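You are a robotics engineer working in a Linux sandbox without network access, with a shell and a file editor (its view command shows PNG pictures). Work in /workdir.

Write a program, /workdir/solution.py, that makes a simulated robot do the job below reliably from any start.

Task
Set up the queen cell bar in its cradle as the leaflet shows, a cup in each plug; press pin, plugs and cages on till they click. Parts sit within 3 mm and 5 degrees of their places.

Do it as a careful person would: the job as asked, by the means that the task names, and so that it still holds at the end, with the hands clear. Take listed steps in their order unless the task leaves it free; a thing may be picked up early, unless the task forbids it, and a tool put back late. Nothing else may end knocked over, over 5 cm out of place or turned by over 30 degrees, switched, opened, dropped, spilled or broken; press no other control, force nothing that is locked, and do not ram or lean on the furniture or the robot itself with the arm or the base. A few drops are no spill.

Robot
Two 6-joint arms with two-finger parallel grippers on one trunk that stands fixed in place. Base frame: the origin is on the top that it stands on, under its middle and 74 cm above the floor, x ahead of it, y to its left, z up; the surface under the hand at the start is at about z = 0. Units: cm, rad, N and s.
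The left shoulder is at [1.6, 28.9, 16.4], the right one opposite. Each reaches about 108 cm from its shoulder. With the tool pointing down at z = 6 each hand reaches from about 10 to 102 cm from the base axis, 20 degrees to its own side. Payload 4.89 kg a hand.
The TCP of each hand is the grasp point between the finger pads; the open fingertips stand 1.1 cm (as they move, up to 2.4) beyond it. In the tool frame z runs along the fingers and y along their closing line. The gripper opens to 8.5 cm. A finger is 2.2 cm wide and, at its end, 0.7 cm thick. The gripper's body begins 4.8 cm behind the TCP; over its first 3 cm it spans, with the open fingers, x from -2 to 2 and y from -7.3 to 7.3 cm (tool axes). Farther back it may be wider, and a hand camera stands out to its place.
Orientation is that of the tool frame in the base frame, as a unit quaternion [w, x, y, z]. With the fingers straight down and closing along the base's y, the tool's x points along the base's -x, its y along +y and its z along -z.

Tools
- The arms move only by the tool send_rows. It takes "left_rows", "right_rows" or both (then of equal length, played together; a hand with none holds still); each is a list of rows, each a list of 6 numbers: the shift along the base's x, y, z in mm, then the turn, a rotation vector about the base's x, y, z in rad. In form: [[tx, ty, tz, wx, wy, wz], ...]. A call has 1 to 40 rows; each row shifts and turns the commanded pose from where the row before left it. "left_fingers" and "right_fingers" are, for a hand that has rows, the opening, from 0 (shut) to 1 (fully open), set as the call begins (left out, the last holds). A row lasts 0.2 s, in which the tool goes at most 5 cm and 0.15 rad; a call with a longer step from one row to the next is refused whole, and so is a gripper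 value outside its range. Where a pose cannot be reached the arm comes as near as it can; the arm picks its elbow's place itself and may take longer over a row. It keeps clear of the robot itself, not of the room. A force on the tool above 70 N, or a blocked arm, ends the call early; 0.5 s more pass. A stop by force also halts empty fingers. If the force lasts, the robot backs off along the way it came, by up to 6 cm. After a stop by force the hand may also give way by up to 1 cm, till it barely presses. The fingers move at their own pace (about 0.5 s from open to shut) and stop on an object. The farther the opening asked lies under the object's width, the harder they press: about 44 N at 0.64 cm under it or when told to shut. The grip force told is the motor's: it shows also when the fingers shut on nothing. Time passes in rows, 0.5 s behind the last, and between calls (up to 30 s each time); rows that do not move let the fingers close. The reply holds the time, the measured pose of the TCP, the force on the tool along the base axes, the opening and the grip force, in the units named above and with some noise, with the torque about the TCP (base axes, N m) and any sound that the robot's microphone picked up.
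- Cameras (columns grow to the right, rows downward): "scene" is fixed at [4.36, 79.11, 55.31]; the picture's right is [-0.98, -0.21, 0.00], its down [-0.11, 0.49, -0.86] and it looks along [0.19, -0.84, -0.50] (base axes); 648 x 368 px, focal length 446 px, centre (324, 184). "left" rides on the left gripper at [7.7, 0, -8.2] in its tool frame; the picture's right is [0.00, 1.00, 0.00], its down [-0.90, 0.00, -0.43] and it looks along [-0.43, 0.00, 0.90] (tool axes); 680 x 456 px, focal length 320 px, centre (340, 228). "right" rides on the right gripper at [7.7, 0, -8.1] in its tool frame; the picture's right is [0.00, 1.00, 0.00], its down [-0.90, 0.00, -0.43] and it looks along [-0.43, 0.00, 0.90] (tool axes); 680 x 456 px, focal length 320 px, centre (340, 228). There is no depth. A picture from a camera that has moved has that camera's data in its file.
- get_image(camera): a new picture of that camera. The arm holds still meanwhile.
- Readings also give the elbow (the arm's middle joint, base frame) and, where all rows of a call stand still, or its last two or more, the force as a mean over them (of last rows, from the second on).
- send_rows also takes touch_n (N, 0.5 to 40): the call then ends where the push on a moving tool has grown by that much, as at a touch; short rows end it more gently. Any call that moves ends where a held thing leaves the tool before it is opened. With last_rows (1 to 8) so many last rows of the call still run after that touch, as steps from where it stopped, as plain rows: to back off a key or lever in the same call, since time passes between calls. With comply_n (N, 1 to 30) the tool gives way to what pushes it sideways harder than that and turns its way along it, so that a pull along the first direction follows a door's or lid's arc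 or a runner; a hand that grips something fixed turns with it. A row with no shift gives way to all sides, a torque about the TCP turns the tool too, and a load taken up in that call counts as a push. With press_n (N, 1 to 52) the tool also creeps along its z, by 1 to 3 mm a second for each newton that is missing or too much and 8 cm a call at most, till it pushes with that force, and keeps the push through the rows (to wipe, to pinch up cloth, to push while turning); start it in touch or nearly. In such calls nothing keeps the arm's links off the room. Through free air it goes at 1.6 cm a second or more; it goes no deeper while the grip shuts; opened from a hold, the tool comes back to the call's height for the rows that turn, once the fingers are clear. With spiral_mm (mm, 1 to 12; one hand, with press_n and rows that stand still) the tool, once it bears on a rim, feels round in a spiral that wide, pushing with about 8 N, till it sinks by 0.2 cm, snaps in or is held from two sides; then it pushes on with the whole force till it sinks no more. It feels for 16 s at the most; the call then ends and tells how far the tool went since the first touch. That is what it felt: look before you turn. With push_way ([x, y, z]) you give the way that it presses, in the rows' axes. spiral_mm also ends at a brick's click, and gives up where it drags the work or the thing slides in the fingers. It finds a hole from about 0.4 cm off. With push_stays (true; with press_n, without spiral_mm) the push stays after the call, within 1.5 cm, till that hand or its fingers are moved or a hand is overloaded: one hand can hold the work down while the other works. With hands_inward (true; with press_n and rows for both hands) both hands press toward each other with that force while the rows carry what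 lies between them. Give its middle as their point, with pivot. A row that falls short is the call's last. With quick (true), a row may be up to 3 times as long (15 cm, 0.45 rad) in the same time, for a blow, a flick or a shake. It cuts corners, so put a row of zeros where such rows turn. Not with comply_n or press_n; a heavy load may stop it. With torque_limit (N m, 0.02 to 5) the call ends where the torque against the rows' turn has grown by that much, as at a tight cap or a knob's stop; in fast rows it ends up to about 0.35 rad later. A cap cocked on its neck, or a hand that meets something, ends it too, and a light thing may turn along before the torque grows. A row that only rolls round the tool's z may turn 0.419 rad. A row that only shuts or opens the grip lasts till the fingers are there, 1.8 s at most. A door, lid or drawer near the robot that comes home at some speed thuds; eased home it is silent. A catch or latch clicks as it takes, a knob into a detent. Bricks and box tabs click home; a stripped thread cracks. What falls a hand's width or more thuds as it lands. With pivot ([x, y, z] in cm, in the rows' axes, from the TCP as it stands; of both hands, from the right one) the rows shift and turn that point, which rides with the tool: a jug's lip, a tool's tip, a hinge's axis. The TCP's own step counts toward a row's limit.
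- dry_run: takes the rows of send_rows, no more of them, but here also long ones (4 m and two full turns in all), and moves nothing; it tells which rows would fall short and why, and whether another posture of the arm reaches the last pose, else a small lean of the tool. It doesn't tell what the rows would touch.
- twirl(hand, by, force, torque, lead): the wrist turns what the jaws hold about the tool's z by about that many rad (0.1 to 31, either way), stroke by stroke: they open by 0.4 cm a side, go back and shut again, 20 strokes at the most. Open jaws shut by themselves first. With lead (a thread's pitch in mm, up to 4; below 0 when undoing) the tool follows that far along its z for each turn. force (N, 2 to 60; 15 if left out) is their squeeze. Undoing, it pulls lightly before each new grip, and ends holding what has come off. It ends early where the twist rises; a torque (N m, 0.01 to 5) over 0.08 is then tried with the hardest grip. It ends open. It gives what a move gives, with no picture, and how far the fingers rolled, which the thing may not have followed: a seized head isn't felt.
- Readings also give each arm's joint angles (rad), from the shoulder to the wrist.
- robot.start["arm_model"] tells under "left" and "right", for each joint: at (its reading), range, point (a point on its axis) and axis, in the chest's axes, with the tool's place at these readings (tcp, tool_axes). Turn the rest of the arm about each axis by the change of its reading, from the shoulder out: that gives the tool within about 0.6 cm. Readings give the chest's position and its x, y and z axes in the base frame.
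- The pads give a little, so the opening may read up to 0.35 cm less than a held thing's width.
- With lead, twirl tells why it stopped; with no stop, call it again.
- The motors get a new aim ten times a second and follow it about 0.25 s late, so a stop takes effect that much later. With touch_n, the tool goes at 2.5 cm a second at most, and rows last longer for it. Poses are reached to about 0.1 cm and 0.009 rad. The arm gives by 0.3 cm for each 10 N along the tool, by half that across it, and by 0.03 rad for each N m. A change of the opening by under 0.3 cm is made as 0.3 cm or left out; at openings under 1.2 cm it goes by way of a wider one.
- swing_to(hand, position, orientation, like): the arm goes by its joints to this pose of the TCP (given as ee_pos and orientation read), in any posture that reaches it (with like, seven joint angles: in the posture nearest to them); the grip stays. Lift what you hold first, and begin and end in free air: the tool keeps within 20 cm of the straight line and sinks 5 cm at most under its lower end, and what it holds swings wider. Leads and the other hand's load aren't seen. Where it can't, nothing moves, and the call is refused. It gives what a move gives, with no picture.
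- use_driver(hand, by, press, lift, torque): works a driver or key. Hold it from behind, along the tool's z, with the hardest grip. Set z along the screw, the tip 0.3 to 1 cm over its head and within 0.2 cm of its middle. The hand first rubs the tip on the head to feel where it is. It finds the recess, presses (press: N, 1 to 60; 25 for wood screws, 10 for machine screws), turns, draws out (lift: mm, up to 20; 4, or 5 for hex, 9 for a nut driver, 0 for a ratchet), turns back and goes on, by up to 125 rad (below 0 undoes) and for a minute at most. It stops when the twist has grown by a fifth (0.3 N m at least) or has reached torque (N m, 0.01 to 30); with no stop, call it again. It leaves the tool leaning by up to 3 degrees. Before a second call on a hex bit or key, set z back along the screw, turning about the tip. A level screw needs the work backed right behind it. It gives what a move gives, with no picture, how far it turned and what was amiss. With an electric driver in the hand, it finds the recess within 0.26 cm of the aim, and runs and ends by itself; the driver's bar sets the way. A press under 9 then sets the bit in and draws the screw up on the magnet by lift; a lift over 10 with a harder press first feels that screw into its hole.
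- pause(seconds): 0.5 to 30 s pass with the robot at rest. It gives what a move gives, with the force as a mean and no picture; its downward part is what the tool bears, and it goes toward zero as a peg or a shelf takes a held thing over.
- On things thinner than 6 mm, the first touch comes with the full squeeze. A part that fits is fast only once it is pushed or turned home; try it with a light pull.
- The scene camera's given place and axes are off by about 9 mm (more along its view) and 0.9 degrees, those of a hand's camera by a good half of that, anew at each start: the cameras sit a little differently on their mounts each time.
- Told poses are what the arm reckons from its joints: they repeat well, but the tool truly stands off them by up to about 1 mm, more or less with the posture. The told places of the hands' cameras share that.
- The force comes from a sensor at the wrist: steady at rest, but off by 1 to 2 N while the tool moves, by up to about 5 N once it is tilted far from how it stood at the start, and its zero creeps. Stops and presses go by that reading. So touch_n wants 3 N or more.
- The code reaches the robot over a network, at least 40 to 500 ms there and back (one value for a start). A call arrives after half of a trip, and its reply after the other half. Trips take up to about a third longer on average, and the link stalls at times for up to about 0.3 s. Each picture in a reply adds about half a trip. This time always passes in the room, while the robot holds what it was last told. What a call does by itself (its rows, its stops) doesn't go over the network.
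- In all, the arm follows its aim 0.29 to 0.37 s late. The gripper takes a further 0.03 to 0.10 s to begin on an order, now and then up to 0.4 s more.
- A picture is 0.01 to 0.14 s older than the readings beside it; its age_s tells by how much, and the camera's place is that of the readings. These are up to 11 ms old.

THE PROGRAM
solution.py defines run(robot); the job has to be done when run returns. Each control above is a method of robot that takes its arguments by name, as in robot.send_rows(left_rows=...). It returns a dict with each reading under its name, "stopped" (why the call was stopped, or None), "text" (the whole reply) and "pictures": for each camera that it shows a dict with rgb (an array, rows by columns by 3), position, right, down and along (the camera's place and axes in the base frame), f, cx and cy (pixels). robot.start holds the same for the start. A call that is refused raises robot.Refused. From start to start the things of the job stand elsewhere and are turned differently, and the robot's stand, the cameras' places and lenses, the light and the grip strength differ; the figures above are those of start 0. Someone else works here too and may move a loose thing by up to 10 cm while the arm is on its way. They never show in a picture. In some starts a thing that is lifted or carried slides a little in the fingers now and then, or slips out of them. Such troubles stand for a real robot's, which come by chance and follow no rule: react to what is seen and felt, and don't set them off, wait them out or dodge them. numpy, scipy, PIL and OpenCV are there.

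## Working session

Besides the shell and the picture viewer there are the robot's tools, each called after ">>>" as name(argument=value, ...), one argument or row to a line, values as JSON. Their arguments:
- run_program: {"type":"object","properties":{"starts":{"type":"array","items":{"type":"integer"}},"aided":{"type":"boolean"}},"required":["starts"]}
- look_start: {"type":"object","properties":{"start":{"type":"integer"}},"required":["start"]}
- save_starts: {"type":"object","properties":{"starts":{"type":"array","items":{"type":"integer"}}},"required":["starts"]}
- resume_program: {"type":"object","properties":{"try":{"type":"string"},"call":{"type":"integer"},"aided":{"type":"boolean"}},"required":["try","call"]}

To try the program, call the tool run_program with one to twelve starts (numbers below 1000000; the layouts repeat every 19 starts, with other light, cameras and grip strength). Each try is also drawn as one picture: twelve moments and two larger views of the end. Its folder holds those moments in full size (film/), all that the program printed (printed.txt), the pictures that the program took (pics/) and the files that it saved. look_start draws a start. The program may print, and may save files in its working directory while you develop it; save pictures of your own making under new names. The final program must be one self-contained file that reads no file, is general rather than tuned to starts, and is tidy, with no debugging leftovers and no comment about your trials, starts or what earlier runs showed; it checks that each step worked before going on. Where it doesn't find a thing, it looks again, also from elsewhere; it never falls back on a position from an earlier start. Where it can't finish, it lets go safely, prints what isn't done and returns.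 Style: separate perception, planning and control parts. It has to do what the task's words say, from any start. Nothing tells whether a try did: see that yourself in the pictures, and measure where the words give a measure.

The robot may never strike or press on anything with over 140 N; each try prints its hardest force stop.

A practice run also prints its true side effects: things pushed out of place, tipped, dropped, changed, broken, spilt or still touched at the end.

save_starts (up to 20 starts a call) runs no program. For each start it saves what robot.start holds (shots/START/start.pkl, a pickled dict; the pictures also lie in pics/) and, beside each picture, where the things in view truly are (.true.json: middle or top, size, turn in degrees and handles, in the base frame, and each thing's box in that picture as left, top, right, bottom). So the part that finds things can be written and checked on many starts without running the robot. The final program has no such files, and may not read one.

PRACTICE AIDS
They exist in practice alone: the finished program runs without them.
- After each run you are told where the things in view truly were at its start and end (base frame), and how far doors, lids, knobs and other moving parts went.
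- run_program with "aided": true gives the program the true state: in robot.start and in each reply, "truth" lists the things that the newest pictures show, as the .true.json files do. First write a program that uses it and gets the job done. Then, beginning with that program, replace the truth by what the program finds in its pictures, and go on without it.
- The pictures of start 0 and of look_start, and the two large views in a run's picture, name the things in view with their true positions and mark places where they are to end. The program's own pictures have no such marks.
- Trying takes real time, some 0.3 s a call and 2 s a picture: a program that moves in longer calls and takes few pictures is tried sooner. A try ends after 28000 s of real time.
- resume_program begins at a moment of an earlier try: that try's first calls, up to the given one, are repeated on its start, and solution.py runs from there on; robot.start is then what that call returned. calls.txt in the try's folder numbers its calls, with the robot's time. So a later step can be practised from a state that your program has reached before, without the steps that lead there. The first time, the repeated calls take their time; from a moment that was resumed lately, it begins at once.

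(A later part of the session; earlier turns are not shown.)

```bash
cd /workdir && cat src/c_find.py
```

```text
def disc(size):
    return cv2.getStructuringElement(cv2.MORPH_ELLIPSE, (int(size) // 2 * 2 + 1,) * 2)


def opened(mask, size):
    return cv2.morphologyEx(mask.astype(np.uint8), cv2.MORPH_OPEN, disc(size)) > 0


def closed(mask, size):
    return cv2.morphologyEx(mask.astype(np.uint8), cv2.MORPH_CLOSE, disc(size)) > 0


def grown(mask, size):
    return cv2.dilate(mask.astype(np.uint8), disc(size)) > 0


class TableMap:
    """A grid over the table top, for gathering what several pictures show of it."""

    PITCH = 0.4
    POINTS = np.stack(np.meshgrid(np.arange(-14, 90, PITCH), np.arange(-90, 90, PITCH), [0.0], indexing="ij"), -1)[:, :, 0]

    @classmethod
    def share(cls, views, masks, z=0.0):
        """For each cell, in what share of the views that see it the mask is set."""
        hits, seen = 0, 0
        for view, mask in zip(views, masks):
            pixels = view.project(cls.POINTS + z * UP)
            shown = view.inside(pixels) & ~view.read(view.blocked, pixels)
            hits, seen = hits + (shown & view.read(mask, pixels)), seen + shown
        return hits / np.maximum(seen, 1)

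    @classmethod
    def oblongs(cls, evidence, length, width, yaws, allowed=True):
        """Yields the merit and pose of oblongs that are full of evidence with none round them, best first."""
        steps = cls.PITCH * np.arange(-(half := int(np.hypot(length, width) / 2 / cls.PITCH) + 6), half + 1)
        merits = []
        for yaw in yaws:
            along = np.abs(steps[:, None] * np.cos(yaw) + steps * np.sin(yaw)) - length / 2
            across = np.abs(steps * np.cos(yaw) - steps[:, None] * np.sin(yaw)) - width / 2
            out = np.maximum(along, across)
            inner, border = (out < 0) & (out > -2), (out > 0) & (out < 1.6)
            kernel = inner / inner.sum() - border / border.sum()
            merits.append(cv2.filter2D(evidence.astype(np.float32), -1, kernel, borderType=cv2.BORDER_REPLICATE))
        merit, turned = np.where(allowed, np.max(merits, axis=0), -1), np.argmax(merits, axis=0)
        while True:
            cell = np.unravel_index(merit.argmax(), merit.shape)
            yield merit[cell], level_pose(*cls.POINTS[cell], yaws[turned[cell]])
            merit[np.linalg.norm(cls.POINTS - cls.POINTS[cell], axis=2) < 3] = -1


def find_cradle(views):
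    brown = TableMap.share(views, [view.colours["brown"] for view in views], 1.2)
    merit, pose = next(TableMap.oblongs(brown, 34.5, 8, np.radians(np.arange(0, 180, 2))))
    return pose if merit > 0.5 else None


def best_shift(view, thing, mask, reach):
    """The shift in pixels that lays a thing's silhouette best on a mask."""
    model = view.silhouette([thing])[reach:-reach, reach:-reach].astype(np.float32)
    evidence = np.where(view.blocked, 0, np.where(mask, 1, -1)).astype(np.float32)
    column, row = cv2.minMaxLoc(cv2.matchTemplate(evidence, model, cv2.TM_CCORR))[3]
    return np.array([column, row]) - reach


def calibrate(views, cradle):
    """Finds from several views of the cradle how their camera sits, and where the cradle is.

    Each view may also stand off a little by itself, as the arm's told poses do.
    Returns the cradle's pose and the share of its edges that the pictures bear out.
    """
    camera = views[0].camera
    spread = np.r_[3, 3, 0.1, 0.02, [0.6] * 3, [0.012] * 3, [0.01] * 3 * len(views)]
    x = prior = np.r_[cradle.p[:2], cradle.yaw, np.zeros(len(spread) - 3)]

    def unpack(y):
        return level_pose(y[0], y[1], 0, y[2]), y[3] * UP, Pose(y[4:7], turn(y[7:10])), y[10:].reshape(-1, 3)

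    def errors(y):
        pose, lift, correction, offsets = unpack(y)
        return np.concatenate([match.errors(pose, (match.view.told @ correction).shifted(lift + offset))
                               for match, offset in zip(matches, offsets)])

    pose, camera.lift, camera.correction, offsets = unpack(x)
    for reach, scale, by_colour in [(7, 30, True), (6, 3, True), (5, 1.5, True), (4, 1, False)] + [(2.5, 0.5, False)] * 3:
        matches = []
        for view, offset in zip(views, offsets):
            thing = Thing(CRADLE, pose.shifted(-offset))
            shift = best_shift(view, thing, view.colours["brown"], 50) if by_colour else 0.0
            matches.append(EdgeMatch(view, thing, reach, view.blocked, shift))
        x = improve(errors, x, prior, spread, scale)
        pose, camera.lift, camera.correction, offsets = unpack(x)
    return pose, np.concatenate([match.support for match in matches]).mean()


def find_leaflet(views):
    free = TableMap.share(views, [view.colours["table"] for view in views]) > 0
    x, y, _ = np.moveaxis(TableMap.POINTS, 2, 0)
    merit, pose = next(TableMap.oblongs(~free, 42, 19.3, np.radians(np.arange(66, 115, 1.5)),
                                        (x > 45) & (x < 75) & (np.abs(y) < 42)))
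    return Thing(LEAFLET, pose) if merit > 0.3 else None


def fit_bar(views, pose, level, reaches=(5, 4, 3, 2, 2), blocked=None):
    """The bar lying level near this pose, and how well the pictures bear it out."""
    def pose_of(x):
        return level_pose(x[0], x[1], level, x[2])

    x, matches = refine(views, BAR, pose_of, [*pose.p[:2], pose.yaw], [1, 1, 0.1], reaches, blocked)
    support = np.concatenate([match.support for match in matches])
    on_rings = np.concatenate([match.points[:, 2] > 1.5 for match in matches])
    quality = min(support[on_rings].mean(), support.mean()) if on_rings.sum() > 20 else 0.0
    return Thing(BAR, pose_of(x), views[0].detail_at(pose.p)), quality


def find_bar(views):
    wood = TableMap.share(views, [view.colours["cream"] | view.colours["brown"] for view in views], 0.9)
    places = TableMap.oblongs(wood, 29.2, 2.7, np.radians(np.arange(0, 180, 1.5)))
    for merit, pose in itertools.islice(places, 8):
        if merit > 0.4:
            fits = [fit_bar(views, pose.shifted(along * pose.R[:, 0]), 0.0) for along in (-1.4, -0.7, 0, 0.7, 1.4)]
            bar, quality = max(fits, key=lambda fit: fit[1])
            if quality > 0.5:
                return bar
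    return None


DIRECTIONS = np.array([heading(a)[:2] for a in np.arange(24) * np.pi / 12])


def part_masks(view, shape):
    """Yields masks in which such a part may stand out, ever stricter so as to part it from neighbours."""
    colours, blue = view.colours, view.blueness
    if shape is PIN:
        yield colours["blue"]
        yield blue > 0.18
    elif shape is PLUG:
        for limit in (-1, -0.22, -0.18, -0.14):
            yield opened(colours["cream"] & (blue > limit), 3)
    elif shape is CUP:
        yield ~colours["table"] & ~opened(colours["cream"], 3) & ~colours["blue"] | colours["brown"]
        yield closed(colours["brown"], 5)
    else:
        yield opened(closed(~colours["table"], 5), 5)
        for limit in (-0.3, -0.42, -0.55, -0.75):
            yield opened(closed(~colours["table"] & (blue < limit), 7), 5)


def patches(view, shape, mask, ignored):
    """Yields the pixels of each whole patch of the mask that has this part's size and colour."""
    count, labels, stats, centres = cv2.connectedComponentsWithStats((mask & ~ignored).astype(np.uint8))
    for i in range(1, count):
        left, top, width, height, area = stats[i]
        scale = view.scale_at(view.on_level(centres[i], shape.radius))
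        if scale < 4.5 or not 1.4 * shape.radius ** 2 < area / scale ** 2 < 4.5 * shape.radius * shape.length:
            continue
        if not view.inside(np.array([(left, top), (left + width, top + height)]), 3).all():
            continue
        window = np.s_[top - 4:top + height + 4, left - 4:left + width + 4]
        patch = labels[window] == i
        ring = grown(patch, 9) & ~grown(patch, 5)
        least_share = {CAGE: 0.08, CUP: 0.15}.get(shape, 0.5)
        if (view.colours[shape.colour][window][patch].mean() > least_share
                and view.colours["table"][window][ring].mean() > 0.4
                and not view.blocked[window][grown(patch, 3)].any()):
            yield np.argwhere(patch)[:, ::-1] + (left - 4, top - 4)


def outline_guesses(view, shape, pixels):
    """The resting poses whose outlines are most like the patch's, as (misfit in cm, stance, x, y, yaw)."""
    reach = (pixels @ DIRECTIONS.T).max(0)
    centre = 2 * (reach @ DIRECTIONS) / len(DIRECTIONS)
    hull = np.vstack(shape.solids)
    guesses = {}
    for stance in shape.stances:
        height = shape.resting(stance, 0, 0).apply(shape.middle)[2]
        first = view.on_level(centre, height)
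        scale = view.scale_at(first)
        for yaw in np.arange(36) * np.pi / 18 if stance == LYING else [0.0]:
            gaps = reach - (view.project(shape.resting(stance, *first[:2], yaw).apply(hull)) @ DIRECTIONS.T).max(0)
            shift = 2 * (gaps @ DIRECTIONS) / len(DIRECTIONS)
            gaps = gaps - DIRECTIONS @ shift
            misfit = np.sqrt(np.mean((gaps - np.clip(gaps.mean(), -1, 1)) ** 2)) / scale
            guesses.setdefault(stance, []).append((misfit, stance, *view.on_level(centre + shift, height)[:2], yaw))
    best = [min(options) for options in guesses.values()]
    lying = min(guesses[LYING])
    return best + [min(guess for guess in guesses[LYING] if abs(wrap(guess[4] - lying[4])) > 2.6)]


def lattice_contrast(view, thing):
    """Above zero if a cage's plain band lies at the end where this pose has it."""
    eye = thing.pose.inverse().apply(view.pose.p)
    around = np.arctan2(eye[1], eye[0]) + np.linspace(-0.75, 0.75, 21)
    ring = 1.45 * np.array([heading(a) for a in around])
    roughness = []
    for heights in (np.linspace(0.55, 1.05, 5), CAGE.length - np.linspace(0.55, 1.05, 5)):
        values = view.sample(view.project(thing.pose.apply(ring + heights[:, None, None] * UP)))
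        roughness.append(np.linalg.norm(values[:, 4:] + values[:, :-4] - 2 * values[:, 2:-2], axis=2).mean())
    return np.log((roughness[1] + 0.5) / (roughness[0] + 0.5))


def fit_resting(view, shape, stance, x, y, yaw, blocked, reaches=(3, 2, 2)):
    """A round part resting near this place, and the match of its edges."""
    def pose_of(v):
        return shape.resting(stance, *v)

    v, (match,) = refine([view], shape, pose_of, [x, y, yaw], [0.5, 0.5, 0.3], reaches, [blocked])
    return Thing(shape, pose_of(v), view.detail_at(pose_of(v).p)), match


def explain(view, shape, pixels, ignored):
    """The resting part that best explains a patch, or None."""
    guesses = outline_guesses(view, shape, pixels)
    scale = view.scale_at(np.r_[guesses[0][2:4], shape.radius])
    allowed = 0.05 * shape.radius + 0.02 * shape.length + 0.5 / scale
    best, best_merit = None, -0.2
    for misfit, stance, x, y, yaw in guesses:
        if misfit > allowed:
            continue
        thing, match = fit_resting(view, shape, stance, x, y, yaw, ignored)
        usual = stance == shape.stances[0]
        merit = (match.support - 0.4).sum() / len(shape.rims[0][0]) / 4 - misfit / allowed + usual * (0.2 + 4 / scale) + 0.2
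        if shape is CAGE and stance == LYING:
            merit += lattice_contrast(view, thing)
        if len(match.points) > (0.7 if usual else 0.8) * match.expected and match.support.mean() > 0.4 and merit > best_merit:
            best, best_merit = thing, merit
    return best


def find_parts(view, ignored):
    """The round parts that lie free on the table in one picture."""
    found, taken = [], np.zeros(view.size, bool)
    for shape in (CAGE, PIN, PLUG, CUP):
        for mask in part_masks(view, shape):
            for pixels in patches(view, shape, mask, ignored):
                thing = view.read(taken, pixels).mean() < 0.5 and explain(view, shape, pixels, ignored)
                if thing:
                    found.append(thing)
                    taken |= view.silhouette([thing], 1)
    return found
```

```bash
cd /workdir && cat src/c_world.py
```

```text
LOCKED = 1e-4


@dataclass(eq=False)
class Sighting:
    """A thing fitted to a picture: how far it moved from the guess, and how well its edges agree."""

    thing: Thing
    offset: np.ndarray
    support: float
    shown: float

    @property
    def is_home(self):
        """Whether no end of it stands clearly higher than the guess."""
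        return self.offset[2] + np.abs(self.thing.shape.cloud[:, 0]).max() * abs(self.offset[4]) < 0.35


def locate(view, thing, frame, spread, starts, blocked, doubt=0.0):
    """Fits a thing that may have shifted along, and turned about, the axes of a frame.

    spread tells how freely it moves in each of the six ways; the search begins at the best of the starts.
    """
    local = frame.inverse() @ thing.pose

    def pose_of(x):
        return frame @ Pose(x[:3], turn(x[3:])) @ local

    def promise(x):
        match = EdgeMatch(view, Thing(thing.shape, pose_of(x)), 4, blocked)
        return (match.weights * np.exp(-(match.offsets / 3) ** 2)).sum() / (len(match.points) + 10)

    def merit(sighting):
        moved = np.linalg.norm(sighting.offset * (1, 1, 1, 2, 2, 2))
        return sighting.support - 0.04 * moved - doubt * min(1.0, moved / 0.5)

    sightings = []
    for start in [np.zeros(6)] + sorted(np.array(starts, float), key=promise)[-5:]:
        x, (match,) = refine([view], thing.shape, pose_of, start, spread, (4, 3, 2, 2), [blocked])
        fitted = Thing(thing.shape, pose_of(x), view.detail_at(thing.middle))
        sightings.append(Sighting(fitted, x, match.support.sum() / (len(match.points) + 5),
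                                  len(match.points) / match.expected))
    return max(sightings, key=merit)


def offsets(x=(0,), y=(0,), z=(0,), roll=(0,), pitch=(0,), yaw=(0,)):
    return list(itertools.product(x, y, z, roll, pitch, yaw))


def locate_resting(view, thing, blocked):
    """A thing that rests at about its known place."""
    steps = (-0.5, -0.25, 0, 0.25, 0.5)
    turns = LOCKED if thing.shape is not BAR and thing.stance != LYING else 0.2
    return locate(view, thing, level_pose(*thing.middle), [0.5, 0.5, LOCKED, LOCKED, LOCKED, turns],
                  offsets(x=steps, y=steps), blocked)


def locate_held(view, thing):
    """A thing between the pads: it can only have slid along them or turned about their closing line."""
    pads = view.tool @ level_pose(0, 0, fingertip(view.opening) - 0.6)
    steps = np.linspace(-1.2, 1.2, 9)
    pitches = (-0.06, 0, 0.06) if thing.shape is BAR else (-0.3, -0.15, 0, 0.15, 0.3)
    return locate(view, thing, pads, [0.1, 0.02, 0.1, 0.002, 0.05, 0.002],
                  offsets(x=steps, z=steps, pitch=pitches), np.zeros(view.size, bool), doubt=0.2)


def locate_seated(view, thing, blocked):
    """A thing in its seat, or perched on it."""
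    if thing.shape is BAR:
        spread, pitches = [0.05, 0.05, 0.1, 0.002, 0.02, 0.01], (-0.028, 0, 0.028)
    else:
        spread, pitches = [0.015, 0.015, 0.2, 0.01, 0.01, LOCKED], (0,)
    return locate(view, thing, thing.pose, spread, offsets(z=np.arange(0.2, 1.1, 0.2), pitch=pitches), blocked)


class Bench:
    """What the pictures have shown of the table and the things on it."""

    LOW_CLUTTER, TALL_CLUTTER = 1.9, 27.0

    def __init__(self, cradle, leaflet):
        self.cradle = cradle
        self.fixed = [Thing(CRADLE, cradle)] + ([leaflet] if leaflet else [])
        self.loose, self.seated = [], []
        self.bare = np.zeros(TableMap.POINTS.shape[:2], bool)
        self.covered = self.bare.copy()

    @staticmethod
    def places(shape):
        return (0,) if shape in (BAR, PIN) else BAR.RINGS

    def is_taken(self, shape, seat):
        return any(thing.shape is shape and np.linalg.norm(thing.pose.p - seat.p) < 2 for thing in self.seated)

    def open_seats(self, shape):
        seats = [self.cradle @ level_pose(x, 0, RAIL_TOP + shape.home) for x in self.places(shape)]
        return [seat for seat in seats if not self.is_taken(shape, seat)]

    def loose_ones(self, shape):
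        return [thing for thing in self.loose if thing.shape is shape]

    def hidden(self, view, held=()):
        return view.blocked | view.silhouette([*self.fixed, *self.seated, *held], 2)

    def take_in(self, view, held=()):
        """Brings the loose things and the map of the table up to date with a picture."""
        hidden = self.hidden(view, held)
        self.loose = [thing for thing in self.loose if not self.is_gone(view, thing, hidden)]
        for thing in find_parts(view, hidden):
            self.note(self.likeliest(view, thing, hidden))
        pixels = view.project(TableMap.POINTS)
        shown = view.inside(pixels) & ~view.read(hidden, pixels)
        shown &= unit(view.pose.p - TableMap.POINTS)[..., 2] > 0.5
        table = view.read(opened(view.colours["table"], 3), pixels)
        self.bare |= shown & table
        self.covered |= shown & ~table & ~view.read(view.silhouette(self.loose, 3), pixels)

    @staticmethod
    def is_gone(view, thing, hidden):
        if view.detail_at(thing.middle) < 4.5 or view.shows(thing.cloud).mean() < 0.3:
            return False
        outline = view.silhouette([thing])
        place = outline & ~hidden
        return place.sum() > 0.5 * outline.sum() and opened(view.colours["table"], 3)[place].mean() > 0.7

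    def likeliest(self, view, thing, hidden):
        """A new find, unless the pose known from earlier pictures explains this one about as well."""
        known = [locate_resting(view, old, hidden) for old in self.loose_ones(thing.shape)
                 if old.overlaps(thing) and old.detail > 0]
        if known and known[0].support > locate_resting(view, thing, hidden).support - 0.06:
            return known[0].thing
        return thing

    def note(self, thing):
        """Enters a sighting, unless a closer one of the same place stands."""
        rivals = [old for old in self.loose if old.overlaps(thing)]
        for old in rivals:
            has_moved = old.shape is thing.shape and np.linalg.norm(old.middle - thing.middle) > 0.8
            if old.detail > 1.3 * thing.detail and not has_moved:
                return
        if thing.detail > 3.5:
            self.loose = [old for old in self.loose if old not in rivals] + [thing]
        if not rivals:
            for x, y, _, radius in thing.spheres:
                self.covered &= np.hypot(TableMap.POINTS[..., 0] - x, TableMap.POINTS[..., 1] - y) > radius + 0.8

    def table_cells(self):
        """The oblong of cells that the table fills."""
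        rows, columns = (np.flatnonzero(self.bare.sum(axis) > 12) for axis in (1, 0))
        return np.s_[rows[0]:rows[-1] + 1, columns[0]:columns[-1] + 1]

    def clutter(self):
        """Points on whatever else stands on the table, and on the wall behind it; wide things count as tall."""
        cells = self.table_cells()
        points = TableMap.POINTS[cells]
        mask = cv2.morphologyEx((self.covered & ~self.bare)[cells].astype(np.uint8), cv2.MORPH_OPEN,
                                np.ones((2, 2), np.uint8), anchor=(0, 0)) > 0
        mask = (self.covered & ~self.bare)[cells] & grown(mask, 3)
        wide = opened(np.pad(mask, 1), 7 / TableMap.PITCH)[1:-1, 1:-1]
        layers = [points[mask] + z * UP for z in np.linspace(0.3, self.LOW_CLUTTER, 4)]
        layers += [points[::3, ::3][wide[::3, ::3]] + z * UP for z in np.linspace(3, self.TALL_CLUTTER, 17)]
        layers += [points[-1, ::3] + z * UP for z in np.arange(0, 70, 1.5)]
        return np.vstack(layers)

    def obstacles(self, without=None):
        things = [thing for thing in self.fixed + self.seated + self.loose if thing is not without]
        return np.vstack([thing.cloud for thing in things] + [self.clutter()])
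```

```bash
cd /workdir && cat src/d_kin.py src/e_plan.py
```

```text
# =============================================================================
# Planning
# =============================================================================

class Kinematics:
    """Closed-form model of one arm, elbow up.  The left arm mirrors the right one."""

    UPPER, FORE, OFFSET, WRIST, TOOL = 42.5, 39.22, 13.4, 10.0, 24.2

    def __init__(self, model, chest):
        base = np.add(model["point"][0], chest)
        self.base = base
        self.mirror = np.array([1.0, -np.sign(base[1]), 1.0])
        limits = np.delete(np.array(model["range"]), 2, axis=0)
        self.low, self.high = limits[:, 0] + 0.06, limits[:, 1] - 0.06
        self.low[2] = 0.3

    def solve(self, p, R):
        """Joint angles for rows of poses, whether they exist, and the arm's spheres by link."""
        base = self.base * self.mirror
        x, z = R[:, :, 0] * self.mirror, R[:, :, 2] * self.mirror
        centre = p * self.mirror - self.TOOL * z
        d = centre - base
        radius = np.hypot(d[:, 0], d[:, 1])
        q1 = np.arctan2(d[:, 1], d[:, 0]) - np.arcsin(np.minimum(self.OFFSET / radius, 1))
        out = np.column_stack([np.cos(q1), np.sin(q1), 0 * q1])
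        side = np.cross(UP, out)
        link = unit(np.cross(z, side))
        wrist = centre - self.WRIST * link - self.OFFSET * side
        ahead, height = ((wrist - base) * out).sum(1), wrist[:, 2] - base[2]
        bend = (ahead ** 2 + height ** 2 - self.UPPER ** 2 - self.FORE ** 2) / (2 * self.UPPER * self.FORE)
        q3 = np.arccos(np.clip(bend, -1, 1))
        q2 = np.arctan2(ahead, height) - np.arctan2(self.FORE * np.sin(q3), self.UPPER + self.FORE * np.cos(q3))
        q4 = q2 + q3 + np.arctan2(link[:, 2], (link * out).sum(1))
        q5 = np.arccos(np.clip((z * side).sum(1), -1, 1))
        q6 = np.arctan2((np.cross(x, link) * z).sum(1), -(link * x).sum(1))
        q = np.column_stack([q1, q2, q3, q4, q5, q6])
        exists = (radius > self.OFFSET + 2) & (np.abs(bend) < 1) & (np.sin(q5) > 0.25)
        exists &= ((q > self.low) & (q < self.high)).all(1)
        elbow = base + self.UPPER * (np.sin(q2)[:, None] * out + np.cos(q2)[:, None] * UP)
        root = base + 0 * out

        def capsule(a, b, size, count):
            points = np.linspace(a, b, count, axis=1) * self.mirror
            return np.concatenate([points, np.full(points.shape[:2] + (1,), size)], axis=2)

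        links = {
            "column": capsule(root - 14 * UP, root, 7.6, 3),
            "shoulder": capsule(root + 4 * side, root + 15.5 * side, 6.4, 4),
            "upper": capsule(root + 13.8 * side, elbow + 13.8 * side, 5.3, 11),
            "elbow": capsule(elbow + 15.5 * side, elbow + 0.7 * side, 6.4, 4),
            "fore": capsule(elbow + 0.7 * side, wrist + 0.7 * side, 4.6, 12),
            "wrist": np.concatenate([capsule(wrist - side, wrist + 13.4 * side, 4.6, 5),
                                     capsule(centre - 7 * link, centre + link, 4.4, 3),
                                     capsule(centre - 2.5 * z, centre + 8 * z, 4.4, 4)], axis=1),
            "cuff": capsule(wrist + 0.7 * side, wrist + 0.7 * side, 7.2, 1),
        }
        return q, exists, links

    def spheres(self, pose, opening):
        """The whole arm with its hand at one pose."""
        p, R = stacked([pose])
        hand = carried(np.vstack(hand_spheres(opening)), p, R)
        return np.concatenate([*self.solve(p, R)[2].values(), hand], axis=1)[0]

    def pose_at(self, q1, q2, q3):
        """The tool's pose, pointing down, at these angles of the first three joints."""
        out = heading(q1)
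        ahead = self.UPPER * np.sin(q2) + self.FORE * np.sin(q2 + q3) + self.WRIST
        height = self.UPPER * np.cos(q2) + self.FORE * np.cos(q2 + q3) - self.TOOL
        p = self.base + (ahead * out + self.OFFSET * np.cross(UP, out) + height * UP) * self.mirror
        return Pose(p, tool_axes(q1 * self.mirror[1]))


def gap_between(a, b):
    """Least distance, for each pose, between spheres a (poses, n, 4) and b (poses or 1, m, 4)."""
    u, v = a[..., :3], b[..., :3]
    square = (u ** 2).sum(2)[:, :, None] + (v ** 2).sum(2)[:, None] - 2 * u @ v.transpose(0, 2, 1)
    return (np.sqrt(square.clip(0)) - a[:, :, None, 3] - b[:, None, :, 3]).min((1, 2))


def carried(spheres, p, R):
    """Spheres of the tool frame in the base frame, for rows of poses."""
    centres = np.einsum("nij,mj->nmi", R, spheres[:, :3]) + p[:, None]
    return np.concatenate([centres, np.broadcast_to(spheres[:, 3:], centres.shape[:2] + (1,))], axis=2)


def coordinates(pose):
    """A tool pose as x, y, z, yaw, tilt, roll; paths are straight lines in these."""
    return np.r_[pose.p, tool_angles(pose.R)]


def poses_along(rows):
    return rows[:, :3], Rotation.from_euler("ZYX", rows[:, 3:]).as_matrix() @ TOOL_DOWN


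def divided(a, b, shift, angle):
    """Even steps from a to b, both included, none longer than this shift and angle."""
    count = max(np.linalg.norm(b[:3] - a[:3]) / shift, np.linalg.norm(b[3:] - a[3:]) / angle)
    return np.linspace(a, b, int(count) + 2)


class Clearance:
    """Tells how much room one arm has among the obstacles and beside the other arm."""

    MAST = np.array([(-0.15 * z, 0, z, 6.0) for z in range(2, 70, 4)])
    FAR = 1.6

    def __init__(self, arm, other_spheres, obstacles):
        self.arm = arm
        self.others = np.vstack([other_spheres, self.MAST])[None]
        self.tree = cKDTree(obstacles, leafsize=32, balanced_tree=False)

    def from_things(self, spheres, margin, over_table=0.0):
        distance = self.tree.query(spheres[..., :3], distance_upper_bound=spheres[..., 3].max() + margin + self.FAR)[0]
        return (np.minimum(distance, spheres[..., 2] + over_table) - spheres[..., 3]).min(1) - margin

    def measure(self, p, R, opening, load=None, is_aloft=True):
        """For rows of poses: spare room to the things, spare room to the robot, joint angles.

        A load that is not aloft may touch the things.
        """
        q, exists, links = self.arm.solve(p, R)
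        room, body = np.full(len(p), -np.inf), np.full(len(p), -np.inf)
        if not exists.any():
            return room, body, q
        p, R, links = p[exists], R[exists], {name: spheres[exists] for name, spheres in links.items()}

        def joined(*names):
            return np.concatenate([links[name] for name in names], axis=1)

        pads, hand = (carried(spheres, p, R) for spheres in hand_spheres(opening))
        spare = [self.from_things(pads, 0.2, 1.1), self.from_things(hand[:, hand[0, :, 3] < 3], 0.6),
                 self.from_things(hand[:, hand[0, :, 3] >= 3], 0.6),
                 self.from_things(joined("wrist", "fore"), 2.0), self.from_things(links["cuff"], 2.0)]
        hand = np.concatenate([hand, pads[:, ::6]], axis=1)
        moving = np.concatenate([hand, joined("wrist", "fore", "elbow", "upper")], axis=1)
        gaps = [gap_between(hand, joined("column", "shoulder", "upper")) - 2.5,
                gap_between(hand, links["fore"]) - 2.0,
                gap_between(links["wrist"], joined("column", "shoulder")) - 3.0,
                gap_between(moving, self.others) - 2.5]
        if load is not None:
            load = carried(load, p, R)
            spare += [self.from_things(load, 0.0)] if is_aloft else []
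            gaps += [gap_between(load, joined("shoulder", "upper", "fore")) - 2.8,
                     gap_between(load, links["column"]) - 1.0, gap_between(load, self.others) - 1.5]
        room[exists], body[exists] = np.min(spare, axis=0).clip(max=self.FAR), np.min(gaps, axis=0)
        return room, body, q

    def along(self, poses, opening, load=None):
        """Least spare room, to the things and to the robot, over some poses."""
        room, body, _ = self.measure(*stacked(poses), opening, load)
        return room.min(), body.min()


class Router:
    """Finds a free way between two tool poses as a list of corners."""

    WANTED_ROOM = 1.2

    def __init__(self, clearance, opening, load=None):
        self.clearance, self.opening, self.load = clearance, opening, load

    def routes(self, start, goal):
        """Yields free routes, the plainest first."""
        room, body, q = self.clearance.measure(*stacked([start, goal]), self.opening, self.load)
        if body[1] < -0.7:
            return
        a, b = coordinates(start), coordinates(goal)
        sign = self.clearance.arm.mirror[1]
        expected = a[3] + sign * ((q[1, 0] - q[1, 5]) - (q[0, 0] - q[0, 5]))
        b[3] = expected + wrap(b[3] - expected)
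        for route in self.candidates(a, b):
            if self.is_free(route, room, min(0.0, body.min() - 0.05)):
                yield route

    def candidates(self, a, b):
        def raised(corner, z, upright=False):
            return np.r_[corner[:2], max(z, corner[2]), corner[3], corner[4:] * (not upright)]

        yield [a, b]
        top = max(a[2], b[2])
        for z in top + np.array([0, 3, 7, 12, 20]):
            yield [a, raised(a, z), raised(b, z), b]
        for z in (max(top, 20), 36):
            yield [a, raised(a, z), raised(a, z, True), raised(b, z, True), raised(b, z), b]
        random = np.random.default_rng(0)
        base = self.clearance.arm.base

        def outward(corner):
            via = corner + np.r_[random.normal(0, 5, 3), random.normal(0, 0.3, 2), 0]
            via[:2] += random.uniform(0, 16) * unit(corner[:2] - base[:2])
            via[2] = np.clip(via[2] + random.uniform(0, 20), 12, 50)
            via[4:] *= random.uniform(0, 1)
            return via

        for attempt in range(120):
            vias = [outward(a), outward(b)]
            if attempt % 3 == 0:
                vias = [vias[attempt // 3 % 2]]
            elif attempt % 3 == 1:
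                vias.insert(1, outward(np.r_[40, base[1] / 2, 20, (a[3:] + b[3:]) / 2]))
            yield [a, raised(a, a[2] + attempt % 2 * 4), *vias, raised(b, b[2] + attempt % 2 * 4), b]

    def is_free(self, route, end_rooms, least_body):
        rows = np.vstack([divided(a, b, 1.5, 0.08) for a, b in zip(route, route[1:])])
        p, R = poses_along(rows)
        q, exists, _ = self.clearance.arm.solve(p, R)
        if not exists[1:].all() or np.abs(np.diff(q, axis=0)).max() > 0.5:
            return False
        steps = np.abs(np.diff(rows, axis=0)) @ [1, 1, 1, 10, 10, 10]
        way = np.r_[0, np.cumsum(steps)]
        wanted = np.minimum(np.minimum(end_rooms[0] + 0.1 * way, end_rooms[1] + 0.1 * (way[-1] - way)) - 0.1,
                            self.WANTED_ROOM)
        for some in (slice(3, None, 6), slice(1, None)):
            room, body, _ = self.clearance.measure(p[some], R[some], self.opening, self.load)
            if (room < wanted[some]).any() or (body < least_body).any():
                return False
        return True
```

```bash
cd /workdir && cat src/f_grasp.py
```

```text
@dataclass(eq=False)
class Grip:
    """How the hand holds a thing: the tool's pose in the thing's frame."""

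    tool: Pose
    width: float
    merit: float = 0.0

    def load(self, shape):
        """The held thing's spheres in the tool frame."""
        return Thing(shape, self.tool.inverse()).spheres


def grip_at(tip, axes, width, merit):
    return Grip(Pose(np.asarray(tip, float) - fingertip(width) * axes[:, 2], axes), width, merit)


def side_grips(part, slant, stances, lowest, shallow, cramped):
    """Grips at a slant from the part's axis: the one whose pads cover most of its band, or if cramped those round it.

    The pads stay over the part's z = lowest, and shallow cm over the table in each of the stances.
    """
    axes = tool_axes(0, slant)
    tips = np.array(offsets(x=np.arange(-1.5, 1.5, 0.03), z=np.arange(-1, part.length + 1, 0.04)))[:, :3]
    pad = tips[:, None] + [x * axes[:, 0] - z * axes[:, 2] for x in (-PAD_HALF_WIDTH, PAD_HALF_WIDTH) for z in (0, 3)]
    over_table = {UPRIGHT: pad[..., 2], INVERTED: part.length - pad[..., 2],
                  LYING: part.radius + (1 if slant >= 0 else -1) * pad[..., 0]}
    allowed = np.all([over_table[stance].min(1) >= shallow for stance in stances], axis=0) & (pad[..., 2].min(1) >= lowest)
    band = (np.arange(*part.band, 0.05)[:, None] * UP - tips[allowed, None]) @ axes
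    depth = np.minimum(PAD_HALF_WIDTH - np.abs(band[..., 0]), np.minimum(-band[..., 2], 3 + band[..., 2]))
    covered = 0.05 * ((depth + 0.1) / 0.4).clip(0, 1).sum(1)
    tips, covered = tips[allowed][covered > 0.3], covered[covered > 0.3]
    if not len(tips):
        return []
    off_middle = np.linalg.norm(tips - 0.8 * axes[:, 2] - max(lowest + 1.4, part.length / 2) * UP, axis=1)
    chosen = [(covered.clip(max=1.8) - 0.02 * off_middle).argmax()]
    if cramped:
        ways = [np.array([np.cos(a), 0, np.sin(a)]) for a in np.arange(8) * np.pi / 4]
        aims = [tips[chosen[0]] + reach * part.length * way for way in ways for reach in (0.25, 0.5)]
        for aim in aims:
            nearest = np.linalg.norm(tips - aim, axis=1).argmin()
            if np.linalg.norm(tips[chosen] - tips[nearest], axis=1).min() > 0.15 * part.length:
                chosen.append(nearest)
    return [grip_at(tips[i], axes, part.width, 0.7 * np.log(min(covered[i], 1.5))) for i in chosen[cramped:]]


@functools.cache
def grips_for(shape, stances, to_seat, cramped):
    """The grips in which a thing can be taken from, and set down in, the given stances."""
    if shape is BAR:
        return [grip_at((x, 0, BAR.floor + 0.4 * cramped + PAD_HALF_WIDTH * abs(np.sin(tilt))), tool_axes(0, tilt),
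                        BAR.width, -0.08 * abs(x) - 1.5 * abs(tilt))
                for x in (0, 3.5, -3.5, 6.5, -6.5, 9.5, -9.5) for tilt in (0, 0.3, -0.3, 0.6, -0.6)]
    grips = []
    for degrees, shallow in itertools.product([*range(-165, 181, 15), 55, 65, 70], (0.1, 1.15)):
        leans = [{UPRIGHT: abs(degrees), LYING: abs(90 - abs(degrees)), INVERTED: 180 - abs(degrees)}[stance]
                 for stance in stances + (UPRIGHT,) * to_seat]
        if max(leans) <= 75 and (shallow < 1 or shape is CAGE and LYING in stances):
            for grip in side_grips(shape, np.radians(degrees), stances, shape.floor if to_seat else -np.inf, shallow, cramped):
                grip.merit -= 0.3 * np.sum(np.radians(leans) ** 2) + 0.3 * (degrees < 0) * to_seat + 0.3 * (shallow > 1)
                grips.append(grip)
    if set(stances) == {LYING} and not to_seat:
        for side, height in itertools.product((1, -1), (0.15, shape.radius - 0.3)):
            axes = np.column_stack([(0, side, 0), (0, 0, side), (1, 0, 0)])
            grips.append(grip_at((shape.radius - height, 0, shape.length / 2), axes, shape.length, -1.0 - height / 3))
    return grips


def stand_off(tool, distance):
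    """Back from a grasp, on a line from which the camera sees between the fingers."""
    return tool.shifted(distance * (-tool.axis if tool.R[2, 0] > 0 else UP))


def viewpoint(point, distance, yaw, tilt):
    """The tool pose at which the camera looks at a point from this distance, clear of the fingers."""
    axes = tool_axes(yaw, tilt)
    return Pose(point - axes @ CAMERA_MOUNT.apply(np.array([0, -2, distance])), axes)


@dataclass(eq=False)
class Stop:
    """One end of a transfer: the thing's pose, turned about its own axis as it suits the arm."""

    pose: Pose
    opening: float
    merit: float


@dataclass(eq=False)
class Transfer:
    arm: str
    thing: Thing
    grip: Grip
    pick: Stop
    place: Stop
    to_seat: bool

    @property
    def merit(self):
        return self.grip.merit + self.pick.merit + self.place.merit


class Planner:
    """Chooses arm and grip so that a thing can be both taken and put where it belongs."""

    STAND_OFF = 6.0
    LIFT = 3.0
    LEAST_ROOM = -0.25
    GOOD_MERIT = 1.0

    def __init__(self, models, resting_spheres, bench):
        self.models, self.resting_spheres, self.bench = models, resting_spheres, bench
        self.shunned = []  # tool poses at which something went wrong

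    def clearance(self, arm, without=None, seat=None):
        """Room for one arm while the other rests.  What lies under a seat is left out: the grips keep over it."""
        points = self.bench.obstacles(without)
        if seat is not None:
            under = points[:, 2] < seat.pose.p[2] + seat.shape.short + seat.shape.floor
            points = points[~(under & (np.linalg.norm(points[:, :2] - seat.pose.p[:2], axis=1) < 3))]
        other = next(spheres for name, spheres in self.resting_spheres.items() if name != arm)
        return Clearance(self.models[arm], other, points)

    def clearance_at(self, arm, thing):
        """Room for taking a thing, which may be perched on its seat."""
        return self.clearance(arm, thing, thing if thing.pose.p[2] > RAIL_TOP - 0.2 else None)

    def best_stop(self, clearance, shape, poses, grip):
        """Of some poses of a thing, the one at which the hand has most room to hold it, come and go; or None."""
        best = None
        for slack, cost in ((1.3, 0.0), (0.6, 0.25)):
            opening = min(grip.width + slack, FULL_OPENING)
            tools = [pose @ grip.tool for pose in poses]
            room, body, q = clearance.measure(*stacked(tools), opening)
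            usable = np.flatnonzero((room > self.LEAST_ROOM) & (body > 0))
            if not len(usable):
                continue
            ways = [[stand_off(tools[i], d) for d in (1.5, 3.5, self.STAND_OFF)]
                    + [tools[i].shifted(z * UP) for z in (1.5, self.LIFT)] for i in usable]
            rooms, bodies, _ = clearance.measure(*stacked(sum(ways, [])), opening)
            lifted = clearance.measure(*stacked([way[-1] for way in ways]), opening, grip.load(shape), False)[1]
            room = np.minimum(room[usable], rooms.reshape(len(usable), -1).min(1))
            body = np.min([body[usable], bodies.reshape(len(usable), -1).min(1), lifted], axis=0)
            merit = (room.clip(max=1.0) + 5 * room.clip(max=0.1) + 0.15 * body.clip(max=3) - cost
                     - 0.03 * q[usable, 5] ** 2 - 0.3 * np.cos(q[usable, 4]) ** 2)
            merit -= [1.5 * sum(tools[i].is_near(pose, 1.5, 0.4) for pose in self.shunned) for i in usable]
            merit[(room < self.LEAST_ROOM) | (body < 0)] = -np.inf
            i = merit.argmax()
            if merit[i] > (best.merit if best else -np.inf):
                best = Stop(poses[usable[i]], opening, merit[i])
            if best and room[i] > 0.7:
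                break
        return best

    @staticmethod
    def spun(shape, pose):
        """The poses in which a thing looks as it does in this one."""
        count = 24 if shape is not BAR and abs(pose.axis[2]) > 0.5 else 2
        return [pose @ level_pose(0, 0, 0, 2 * np.pi * i / count) for i in range(count)]

    def transfers(self, thing, targets, to_seat, without=None, cramped=False):
        """All feasible ways to bring a thing to one of the target poses, the best first."""
        shape = thing.shape
        stances = (thing.stance,) if to_seat else (thing.stance, round(targets[0].axis[2]))
        places = [pose.shifted(to_seat * shape.short * UP) for target in targets for pose in self.spun(shape, target)]
        found = []
        for arm in self.models:
            at_pick = self.clearance_at(arm, without or thing)
            at_place = self.clearance(arm, without or thing, Thing(shape, targets[0]) if to_seat else None)
            for grip in sorted(grips_for(shape, stances, to_seat, cramped), key=lambda grip: -grip.merit):
                if any(other.arm == arm and other.merit > grip.merit + 3.6 for other in found):
                    break
                pick = self.best_stop(at_pick, shape, self.spun(shape, thing.pose), grip)
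                place = pick and self.best_stop(at_place, shape, places, grip)
                if place:
                    found.append(Transfer(arm, thing, grip, pick, place, to_seat))
        return sorted(found, key=lambda transfer: -transfer.merit)

    def free_spots(self, shape, stance, without=None):
        """Resting poses in the open, on the near side of the bench, the roomiest first."""
        points = self.bench.obstacles(without)
        tree = cKDTree(np.vstack([points[:, :2], *(model.base[:2] for model in self.models.values())]))
        spots = np.array(offsets(x=np.arange(16, 52, 2.0), y=np.arange(-36, 37, 2.0)))[:, :2]
        yaws = [0.0] if shape is not BAR and stance != LYING else np.arange(8) * np.pi / 4
        outlines = np.array([shape.resting(stance, 0, 0, yaw).apply(shape.spheres[:, :3])[:, :2] for yaw in yaws])
        room = tree.query(spots[:, None, None] + outlines)[0].min(2)
        merit = room.clip(max=8) - 0.04 * np.abs(spots - (30, 0)).sum(1)[:, None]
        poses = []
        while len(poses) < 3 * len(yaws) and merit.max() > 2:
            i = merit.max(1).argmax()
            poses += [shape.resting(stance, *spots[i], yaw) for yaw, spare in zip(yaws, room[i]) if spare > 3]
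            merit[np.linalg.norm(spots - spots[i], axis=1) < 12] = 0
        return poses

    def relocation(self, thing, seat):
        """A move to the open table from where the thing can go to its seat, and the lesser merit of the two moves."""
        shape, options = thing.shape, [(-np.inf, None)]
        for stance in [s for s in shape.stances if s != INVERTED and abs(s - thing.stance) < 2]:
            onward = [(ways[0].merit, pose) for pose in self.free_spots(shape, stance, thing)
                      if (ways := self.transfers(Thing(shape, pose), [seat], True, thing))]
            merits = sorted((merit for merit, _ in onward), reverse=True)
            for cramped, merit in itertools.product((False, True), merits[:1] + merits[::-7][::-1]):
                if max(option[0] for option in options) < min(merit - 0.2, self.GOOD_MERIT if cramped else np.inf):
                    ways = self.transfers(thing, [pose for other, pose in onward if other >= merit], False, None, cramped)
                    options += [(min(merit, way.merit), way) for way in ways]
        return max(options, key=lambda option: option[0])

    def clearing(self, thing):
        """A move to the open table that makes room round a hemmed-in thing: of itself, or else of a neighbour."""
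        points = self.bench.obstacles(thing)
        if cKDTree(points[:, :2]).query(thing.cloud[:, :2])[0].min() > 4 and 14 < thing.middle[0] < 54:
            return None
        gaps = {other: gap_between(thing.spheres[None], other.spheres[None])[0] for other in self.bench.loose}
        for other in sorted((other for other in gaps if gaps[other] < 5), key=gaps.get):
            for cramped in (False, True):
                spots = self.free_spots(other.shape, other.stance, other)
                if spots and (ways := self.transfers(other, spots, False, None, cramped)):
                    return ways[0]
        return None

    def next_transfer(self, shape, seat, busy_arm):
        """The best move toward filling a seat, or None.  The arm that is out is kept in use if it does as well."""
        things = self.bench.loose_ones(shape)
        perched = [thing for thing in things if thing.overlaps(Thing(shape, seat))]
        ways = [way for thing in perched or things for way in self.transfers(thing, [seat], True)]
        best = max(ways, key=lambda way: way.merit + 0.3 * (way.arm == busy_arm), default=None)
        if best and (perched or best.merit > self.GOOD_MERIT):
            return best
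        for thing in things:
            merit, way = self.relocation(thing, seat)
            if merit > (best.merit + 0.8 if best else -np.inf):
                return way
        return best or next(filter(None, map(self.clearing, things)), None)

    def way_to_table(self, arm, shape, grip):
        """Where a held thing can be set down, or None."""
        clearance = self.clearance(arm)
        for stance in shape.stances:
            poses = [pose for spot in self.free_spots(shape, stance) for pose in self.spun(shape, spot)]
            stop = self.best_stop(clearance, shape, poses, grip) if poses else None
            if stop:
                return stop
        return None

    def pressing_poses(self, thing, busy_arm):
        """Pairs of arm and tool pose at which the shut fingertips lie on a seated part's top, the best first."""
        tip = thing.pose.p + (thing.shape.length + fingertip(0)) * UP
        poses = [Pose(tip, tool_axes(yaw)) for yaw in np.arange(12) * np.pi / 6]
        rows = []
        for arm in self.models:
            room, body, q = self.clearance(arm).measure(*stacked(poses), 0.0)
            merit = room.clip(max=1) + 0.1 * body.clip(max=3) - 0.03 * q[:, 5] ** 2 + 0.5 * (arm == busy_arm)
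            rows += [(merit[i], arm, poses[i]) for i in np.flatnonzero((room > self.LEAST_ROOM) & (body > 0))]
        return [row[1:] for row in sorted(rows, key=lambda row: -row[0])[:4]]

    def viewpoints(self, point, distance, angles, opening):
        """Rows of merit, arm and tool pose for looking at a point, given pairs of yaw and tilt."""
        poses = [viewpoint(point, distance, yaw, tilt) for yaw, tilt in angles]
        rows = []
        for arm in self.models:
            room, body, q = self.clearance(arm).measure(*stacked(poses), opening)
            merit = 0.4 * room + 0.1 * body.clip(max=3) - 0.03 * q[:, 5] ** 2
            rows += [(merit[i] - 0.5 * abs(angles[i][1] - angles[0][1]), arm, poses[i])
                     for i in np.flatnonzero((room > 1.2) & (body > 0.3))]
        return rows
```

```bash
cd /workdir && cat src/g_ctrl.py
```

```text
# =============================================================================
# Control
# =============================================================================

class Setback(Exception):
    """A step did not go as planned; the job looks again and tries anew."""


class Unfinished(Exception):
    """The job cannot be carried further."""


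class Arm:
    """One arm with its hand and camera.  Both arms share the latest readings."""

    STILL = [0.0] * 6
    TAPS = [radius * heading(2 * np.pi * (i + 0.5) / count) for radius, count in ((0, 1), (0.17, 6), (0.33, 11))
            for i in range(count)]

    def __init__(self, robot, name, readings):
        self.robot, self.name, self.readings = robot, name, readings
        self.model = Kinematics(robot.start["arm_model"][name], robot.start["chest position"])
        self.rest_pose = self.model.pose_at(1.0, -0.3, 1.1)
        self.camera = Camera()
        self.clicked = False
        self.force_zero = 0.0

    @property
    def pose(self):
        w, x, y, z = self.readings[f"{self.name}_orientation"]
        return Pose(self.camera.lift + self.readings[f"{self.name}_ee_pos"], Rotation.from_quat([x, y, z, w]).as_matrix())

    @property
    def opening(self):
        return float(np.clip(self.readings[f"{self.name}_opening"], 0, FULL_OPENING))

    @property
    def spheres(self):
        return self.model.spheres(self.pose, self.opening)

    @property
    def is_resting(self):
        return np.linalg.norm(self.pose.p - self.rest_pose.p) < 2

    def send(self, rows, opening=None, **options):
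        options[f"{self.name}_rows"] = np.array(rows, float).tolist()
        if opening is not None:
            options[f"{self.name}_fingers"] = float(np.clip(opening / FULL_OPENING, 0, 1))
        try:
            reply = self.robot.send_rows(**options)
        except self.robot.Refused as refusal:
            raise Setback(f"a move was refused ({refusal})") from refusal
        self.readings.update(reply)
        self.clicked |= any(sound in str(reply.get("heard")) for sound in ("snap", "click"))
        return reply

    @staticmethod
    def rows_through(steps):
        p, R = poses_along(steps)
        turns = Rotation.from_matrix(R[1:] @ R[:-1].transpose(0, 2, 1)).as_rotvec()
        return np.hstack([10 * np.diff(p, axis=0), turns])

    def accepts(self, route):
        """Asks the robot whether it can follow a route that starts where the hand is."""
        for coarseness in (1, 1.5, 2.5, 4, 8):
            legs = [divided(a, b, 6 * coarseness, 0.25 * coarseness)[1:] for a, b in zip(route, route[1:])]
            rows = self.rows_through(np.vstack([route[0], *legs]))
            if len(rows) <= 40:
                break
        try:
            return "fall short" not in self.robot.dry_run(**{f"{self.name}_rows": rows.tolist()})["text"]
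        except self.robot.Refused:
            return False

    def go(self, corner, yaw_now, pace, **options):
        """Moves straight to a corner of a route and comes to rest; tells whether it got there.

        pace is in cm a row.  yaw_now tells in which winding of the route's yaw the hand stands.
        """
        here = coordinates(self.pose)
        here[3] = yaw_now + wrap(here[3] - yaw_now)
        rows = [*self.rows_through(divided(here, corner, pace, 0.13)), self.STILL]
        for first in range(0, len(rows), 40):
            if self.send(rows[first:first + 40], **options)["stopped"]:
                return False
        return np.linalg.norm(self.pose.p - corner[:3]) < 0.6

    def follow(self, route):
        for a, b in zip(route, route[1:]):
            if np.abs(b - a).max() > 1e-6 and not self.go(b, a[3], 4.0):
                raise Setback(f"the {self.name} arm was held up on its way")

    def move(self, pose, pace=2.0, **options):
        """A short straight move; tells whether it got there."""
        corner = coordinates(pose)
        return self.go(corner, corner[3], pace, **options)

    def settle_at(self, pose):
        """Corrects what the servos leave over."""
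        for _ in range(3):
            if self.pose.is_near(pose, 0.05, 0.007) or not self.move(pose):
                break

    def set_fingers(self, opening):
        if abs(opening - self.opening) > 0.05:
            self.send([self.STILL] * 3, opening)

    def holds(self, width, squeeze):
        return width - min(0.45, 0.6 * squeeze) < self.opening < width + 0.3

    def close_on(self, grasp, width, squeeze):
        """Feels its way from the stand-off to a grasp pose and shuts the fingers."""
        near = stand_off(grasp, 1.0)
        self.move(near, 0.5, touch_n=6)
        if self.pose.is_near(near, 0.3, 0.05):
            self.settle_at(near)
            if self.move(grasp, 0.25, touch_n=5) and not self.pose.is_near(grasp, 0.06, 0.02):
                self.move(grasp, 0.25, touch_n=5)
        if not self.pose.is_near(grasp, 0.35, 0.05):
            raise Setback("the fingers met something on their way in")
        self.set_fingers(width - squeeze)
        if not self.holds(width, squeeze):
            raise Setback(f"the fingers shut to {self.opening:.2f} cm on what should be {width:.2f} cm wide")

    def tare(self):
        """Notes what the force sensor reads in free air."""
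        self.force_zero = self.send([self.STILL] * 3)[f"{self.name}_ft_force"][2]

    def bear_down(self, force, rows=8, **options):
        """Pushes straight down; returns the level at which the hand ends."""
        self.send([self.STILL] * rows, press_n=max(1.0, force + self.force_zero), push_way=[0, 0, -1], **options)
        return self.pose.p[2]

    def tap(self, home, rim):
        """Hops over the rim's level to a spot and bears on it lightly; returns the level at which the hand ends."""
        self.move(self.pose.shifted((rim + 0.5 - self.pose.p[2]) * UP))
        self.move(home.shifted((rim + 0.5 - home.p[2]) * UP))
        self.move(home.shifted((rim - 0.3 - home.p[2]) * UP), 0.1, touch_n=3)
        return self.bear_down(4)

    def tap_in(self, home, shape):
        """Finds a narrow seat by light taps round the aim, then presses; tells whether the thing went in."""
        if not shape.short and self.bear_down(shape.press) < home.p[2] + 0.25:
            return True
        rim = self.tap(home.shifted((0.45, 0, 0)), self.pose.p[2] + 0.1)
        for shift in self.TAPS:
            level = self.tap(home.shifted(shift), rim)
            rim = max(rim, level)
            if level < rim - 0.1 and self.bear_down(shape.press) < rim - 0.27:
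                return True
        return False

    def spiral_in(self, home, shape):
        """Finds a seat by a spiral on its rim, then presses; tells whether the thing went in."""
        width = self.opening
        for share, spiral in ((1.0, 3), (1.0, 0), (1.3, 5), (1.3, 0)):
            touch = self.pose
            height = touch.p[2] - home.p[2]
            if self.clicked or not shape.clicks and height < 0.1 or self.opening < width - 0.25:
                break
            if spiral and height > 0.35:
                level = self.bear_down(share * shape.press, 3, spiral_mm=spiral)
                if not self.clicked and level > touch.p[2] - 0.2:
                    self.move(touch)
            elif not spiral and height < 1.0:
                self.bear_down(share * shape.press)
        return self.clicked or self.pose.p[2] < home.p[2] + 0.55

    def press_home(self, home, shape):
        """Lowers what it holds into its seat and presses; tells whether it is in far enough to be let go."""
        self.clicked = False
        self.tare()
        entry = home.shifted(1.15 * UP)
        if self.move(entry, 0.5, touch_n=4):
            self.settle_at(entry)
            self.move(home.shifted(-0.2 * UP), 0.15, touch_n=4)
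        if self.pose.p[2] > home.p[2] + 1.9:
            return False
        return self.tap_in(home, shape) if shape.is_slender else self.spiral_in(home, shape)

    def press_on(self, home, forces):
        """Presses on a thing with the shut fingertips till it clicks; returns how far over the home pose they end."""
        self.clicked = False
        self.tare()
        self.move(home.shifted(1.5 * UP), 1.0, touch_n=4)
        self.move(home.shifted(-0.3 * UP), 0.2, touch_n=4)
        for force in forces:
            if not self.clicked and self.pose.p[2] - home.p[2] < 0.75:
                self.bear_down(force)
        height = self.pose.p[2] - home.p[2]
        self.move(home.shifted(Planner.STAND_OFF * UP))
        return height

    def back_off(self, opening):
        """Lets go and draws the hand back."""
        self.set_fingers(opening)
        self.move(stand_off(self.pose, Planner.STAND_OFF))

    def view(self, other):
        links = np.concatenate(list(self.model.solve(*stacked([self.pose]))[2].values()), axis=1)[0]
        picture = self.robot.get_image(camera=self.name)["pictures"][self.name]
        return View(picture, self.camera, self.pose, self.opening, np.vstack([links, other.spheres]))
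```

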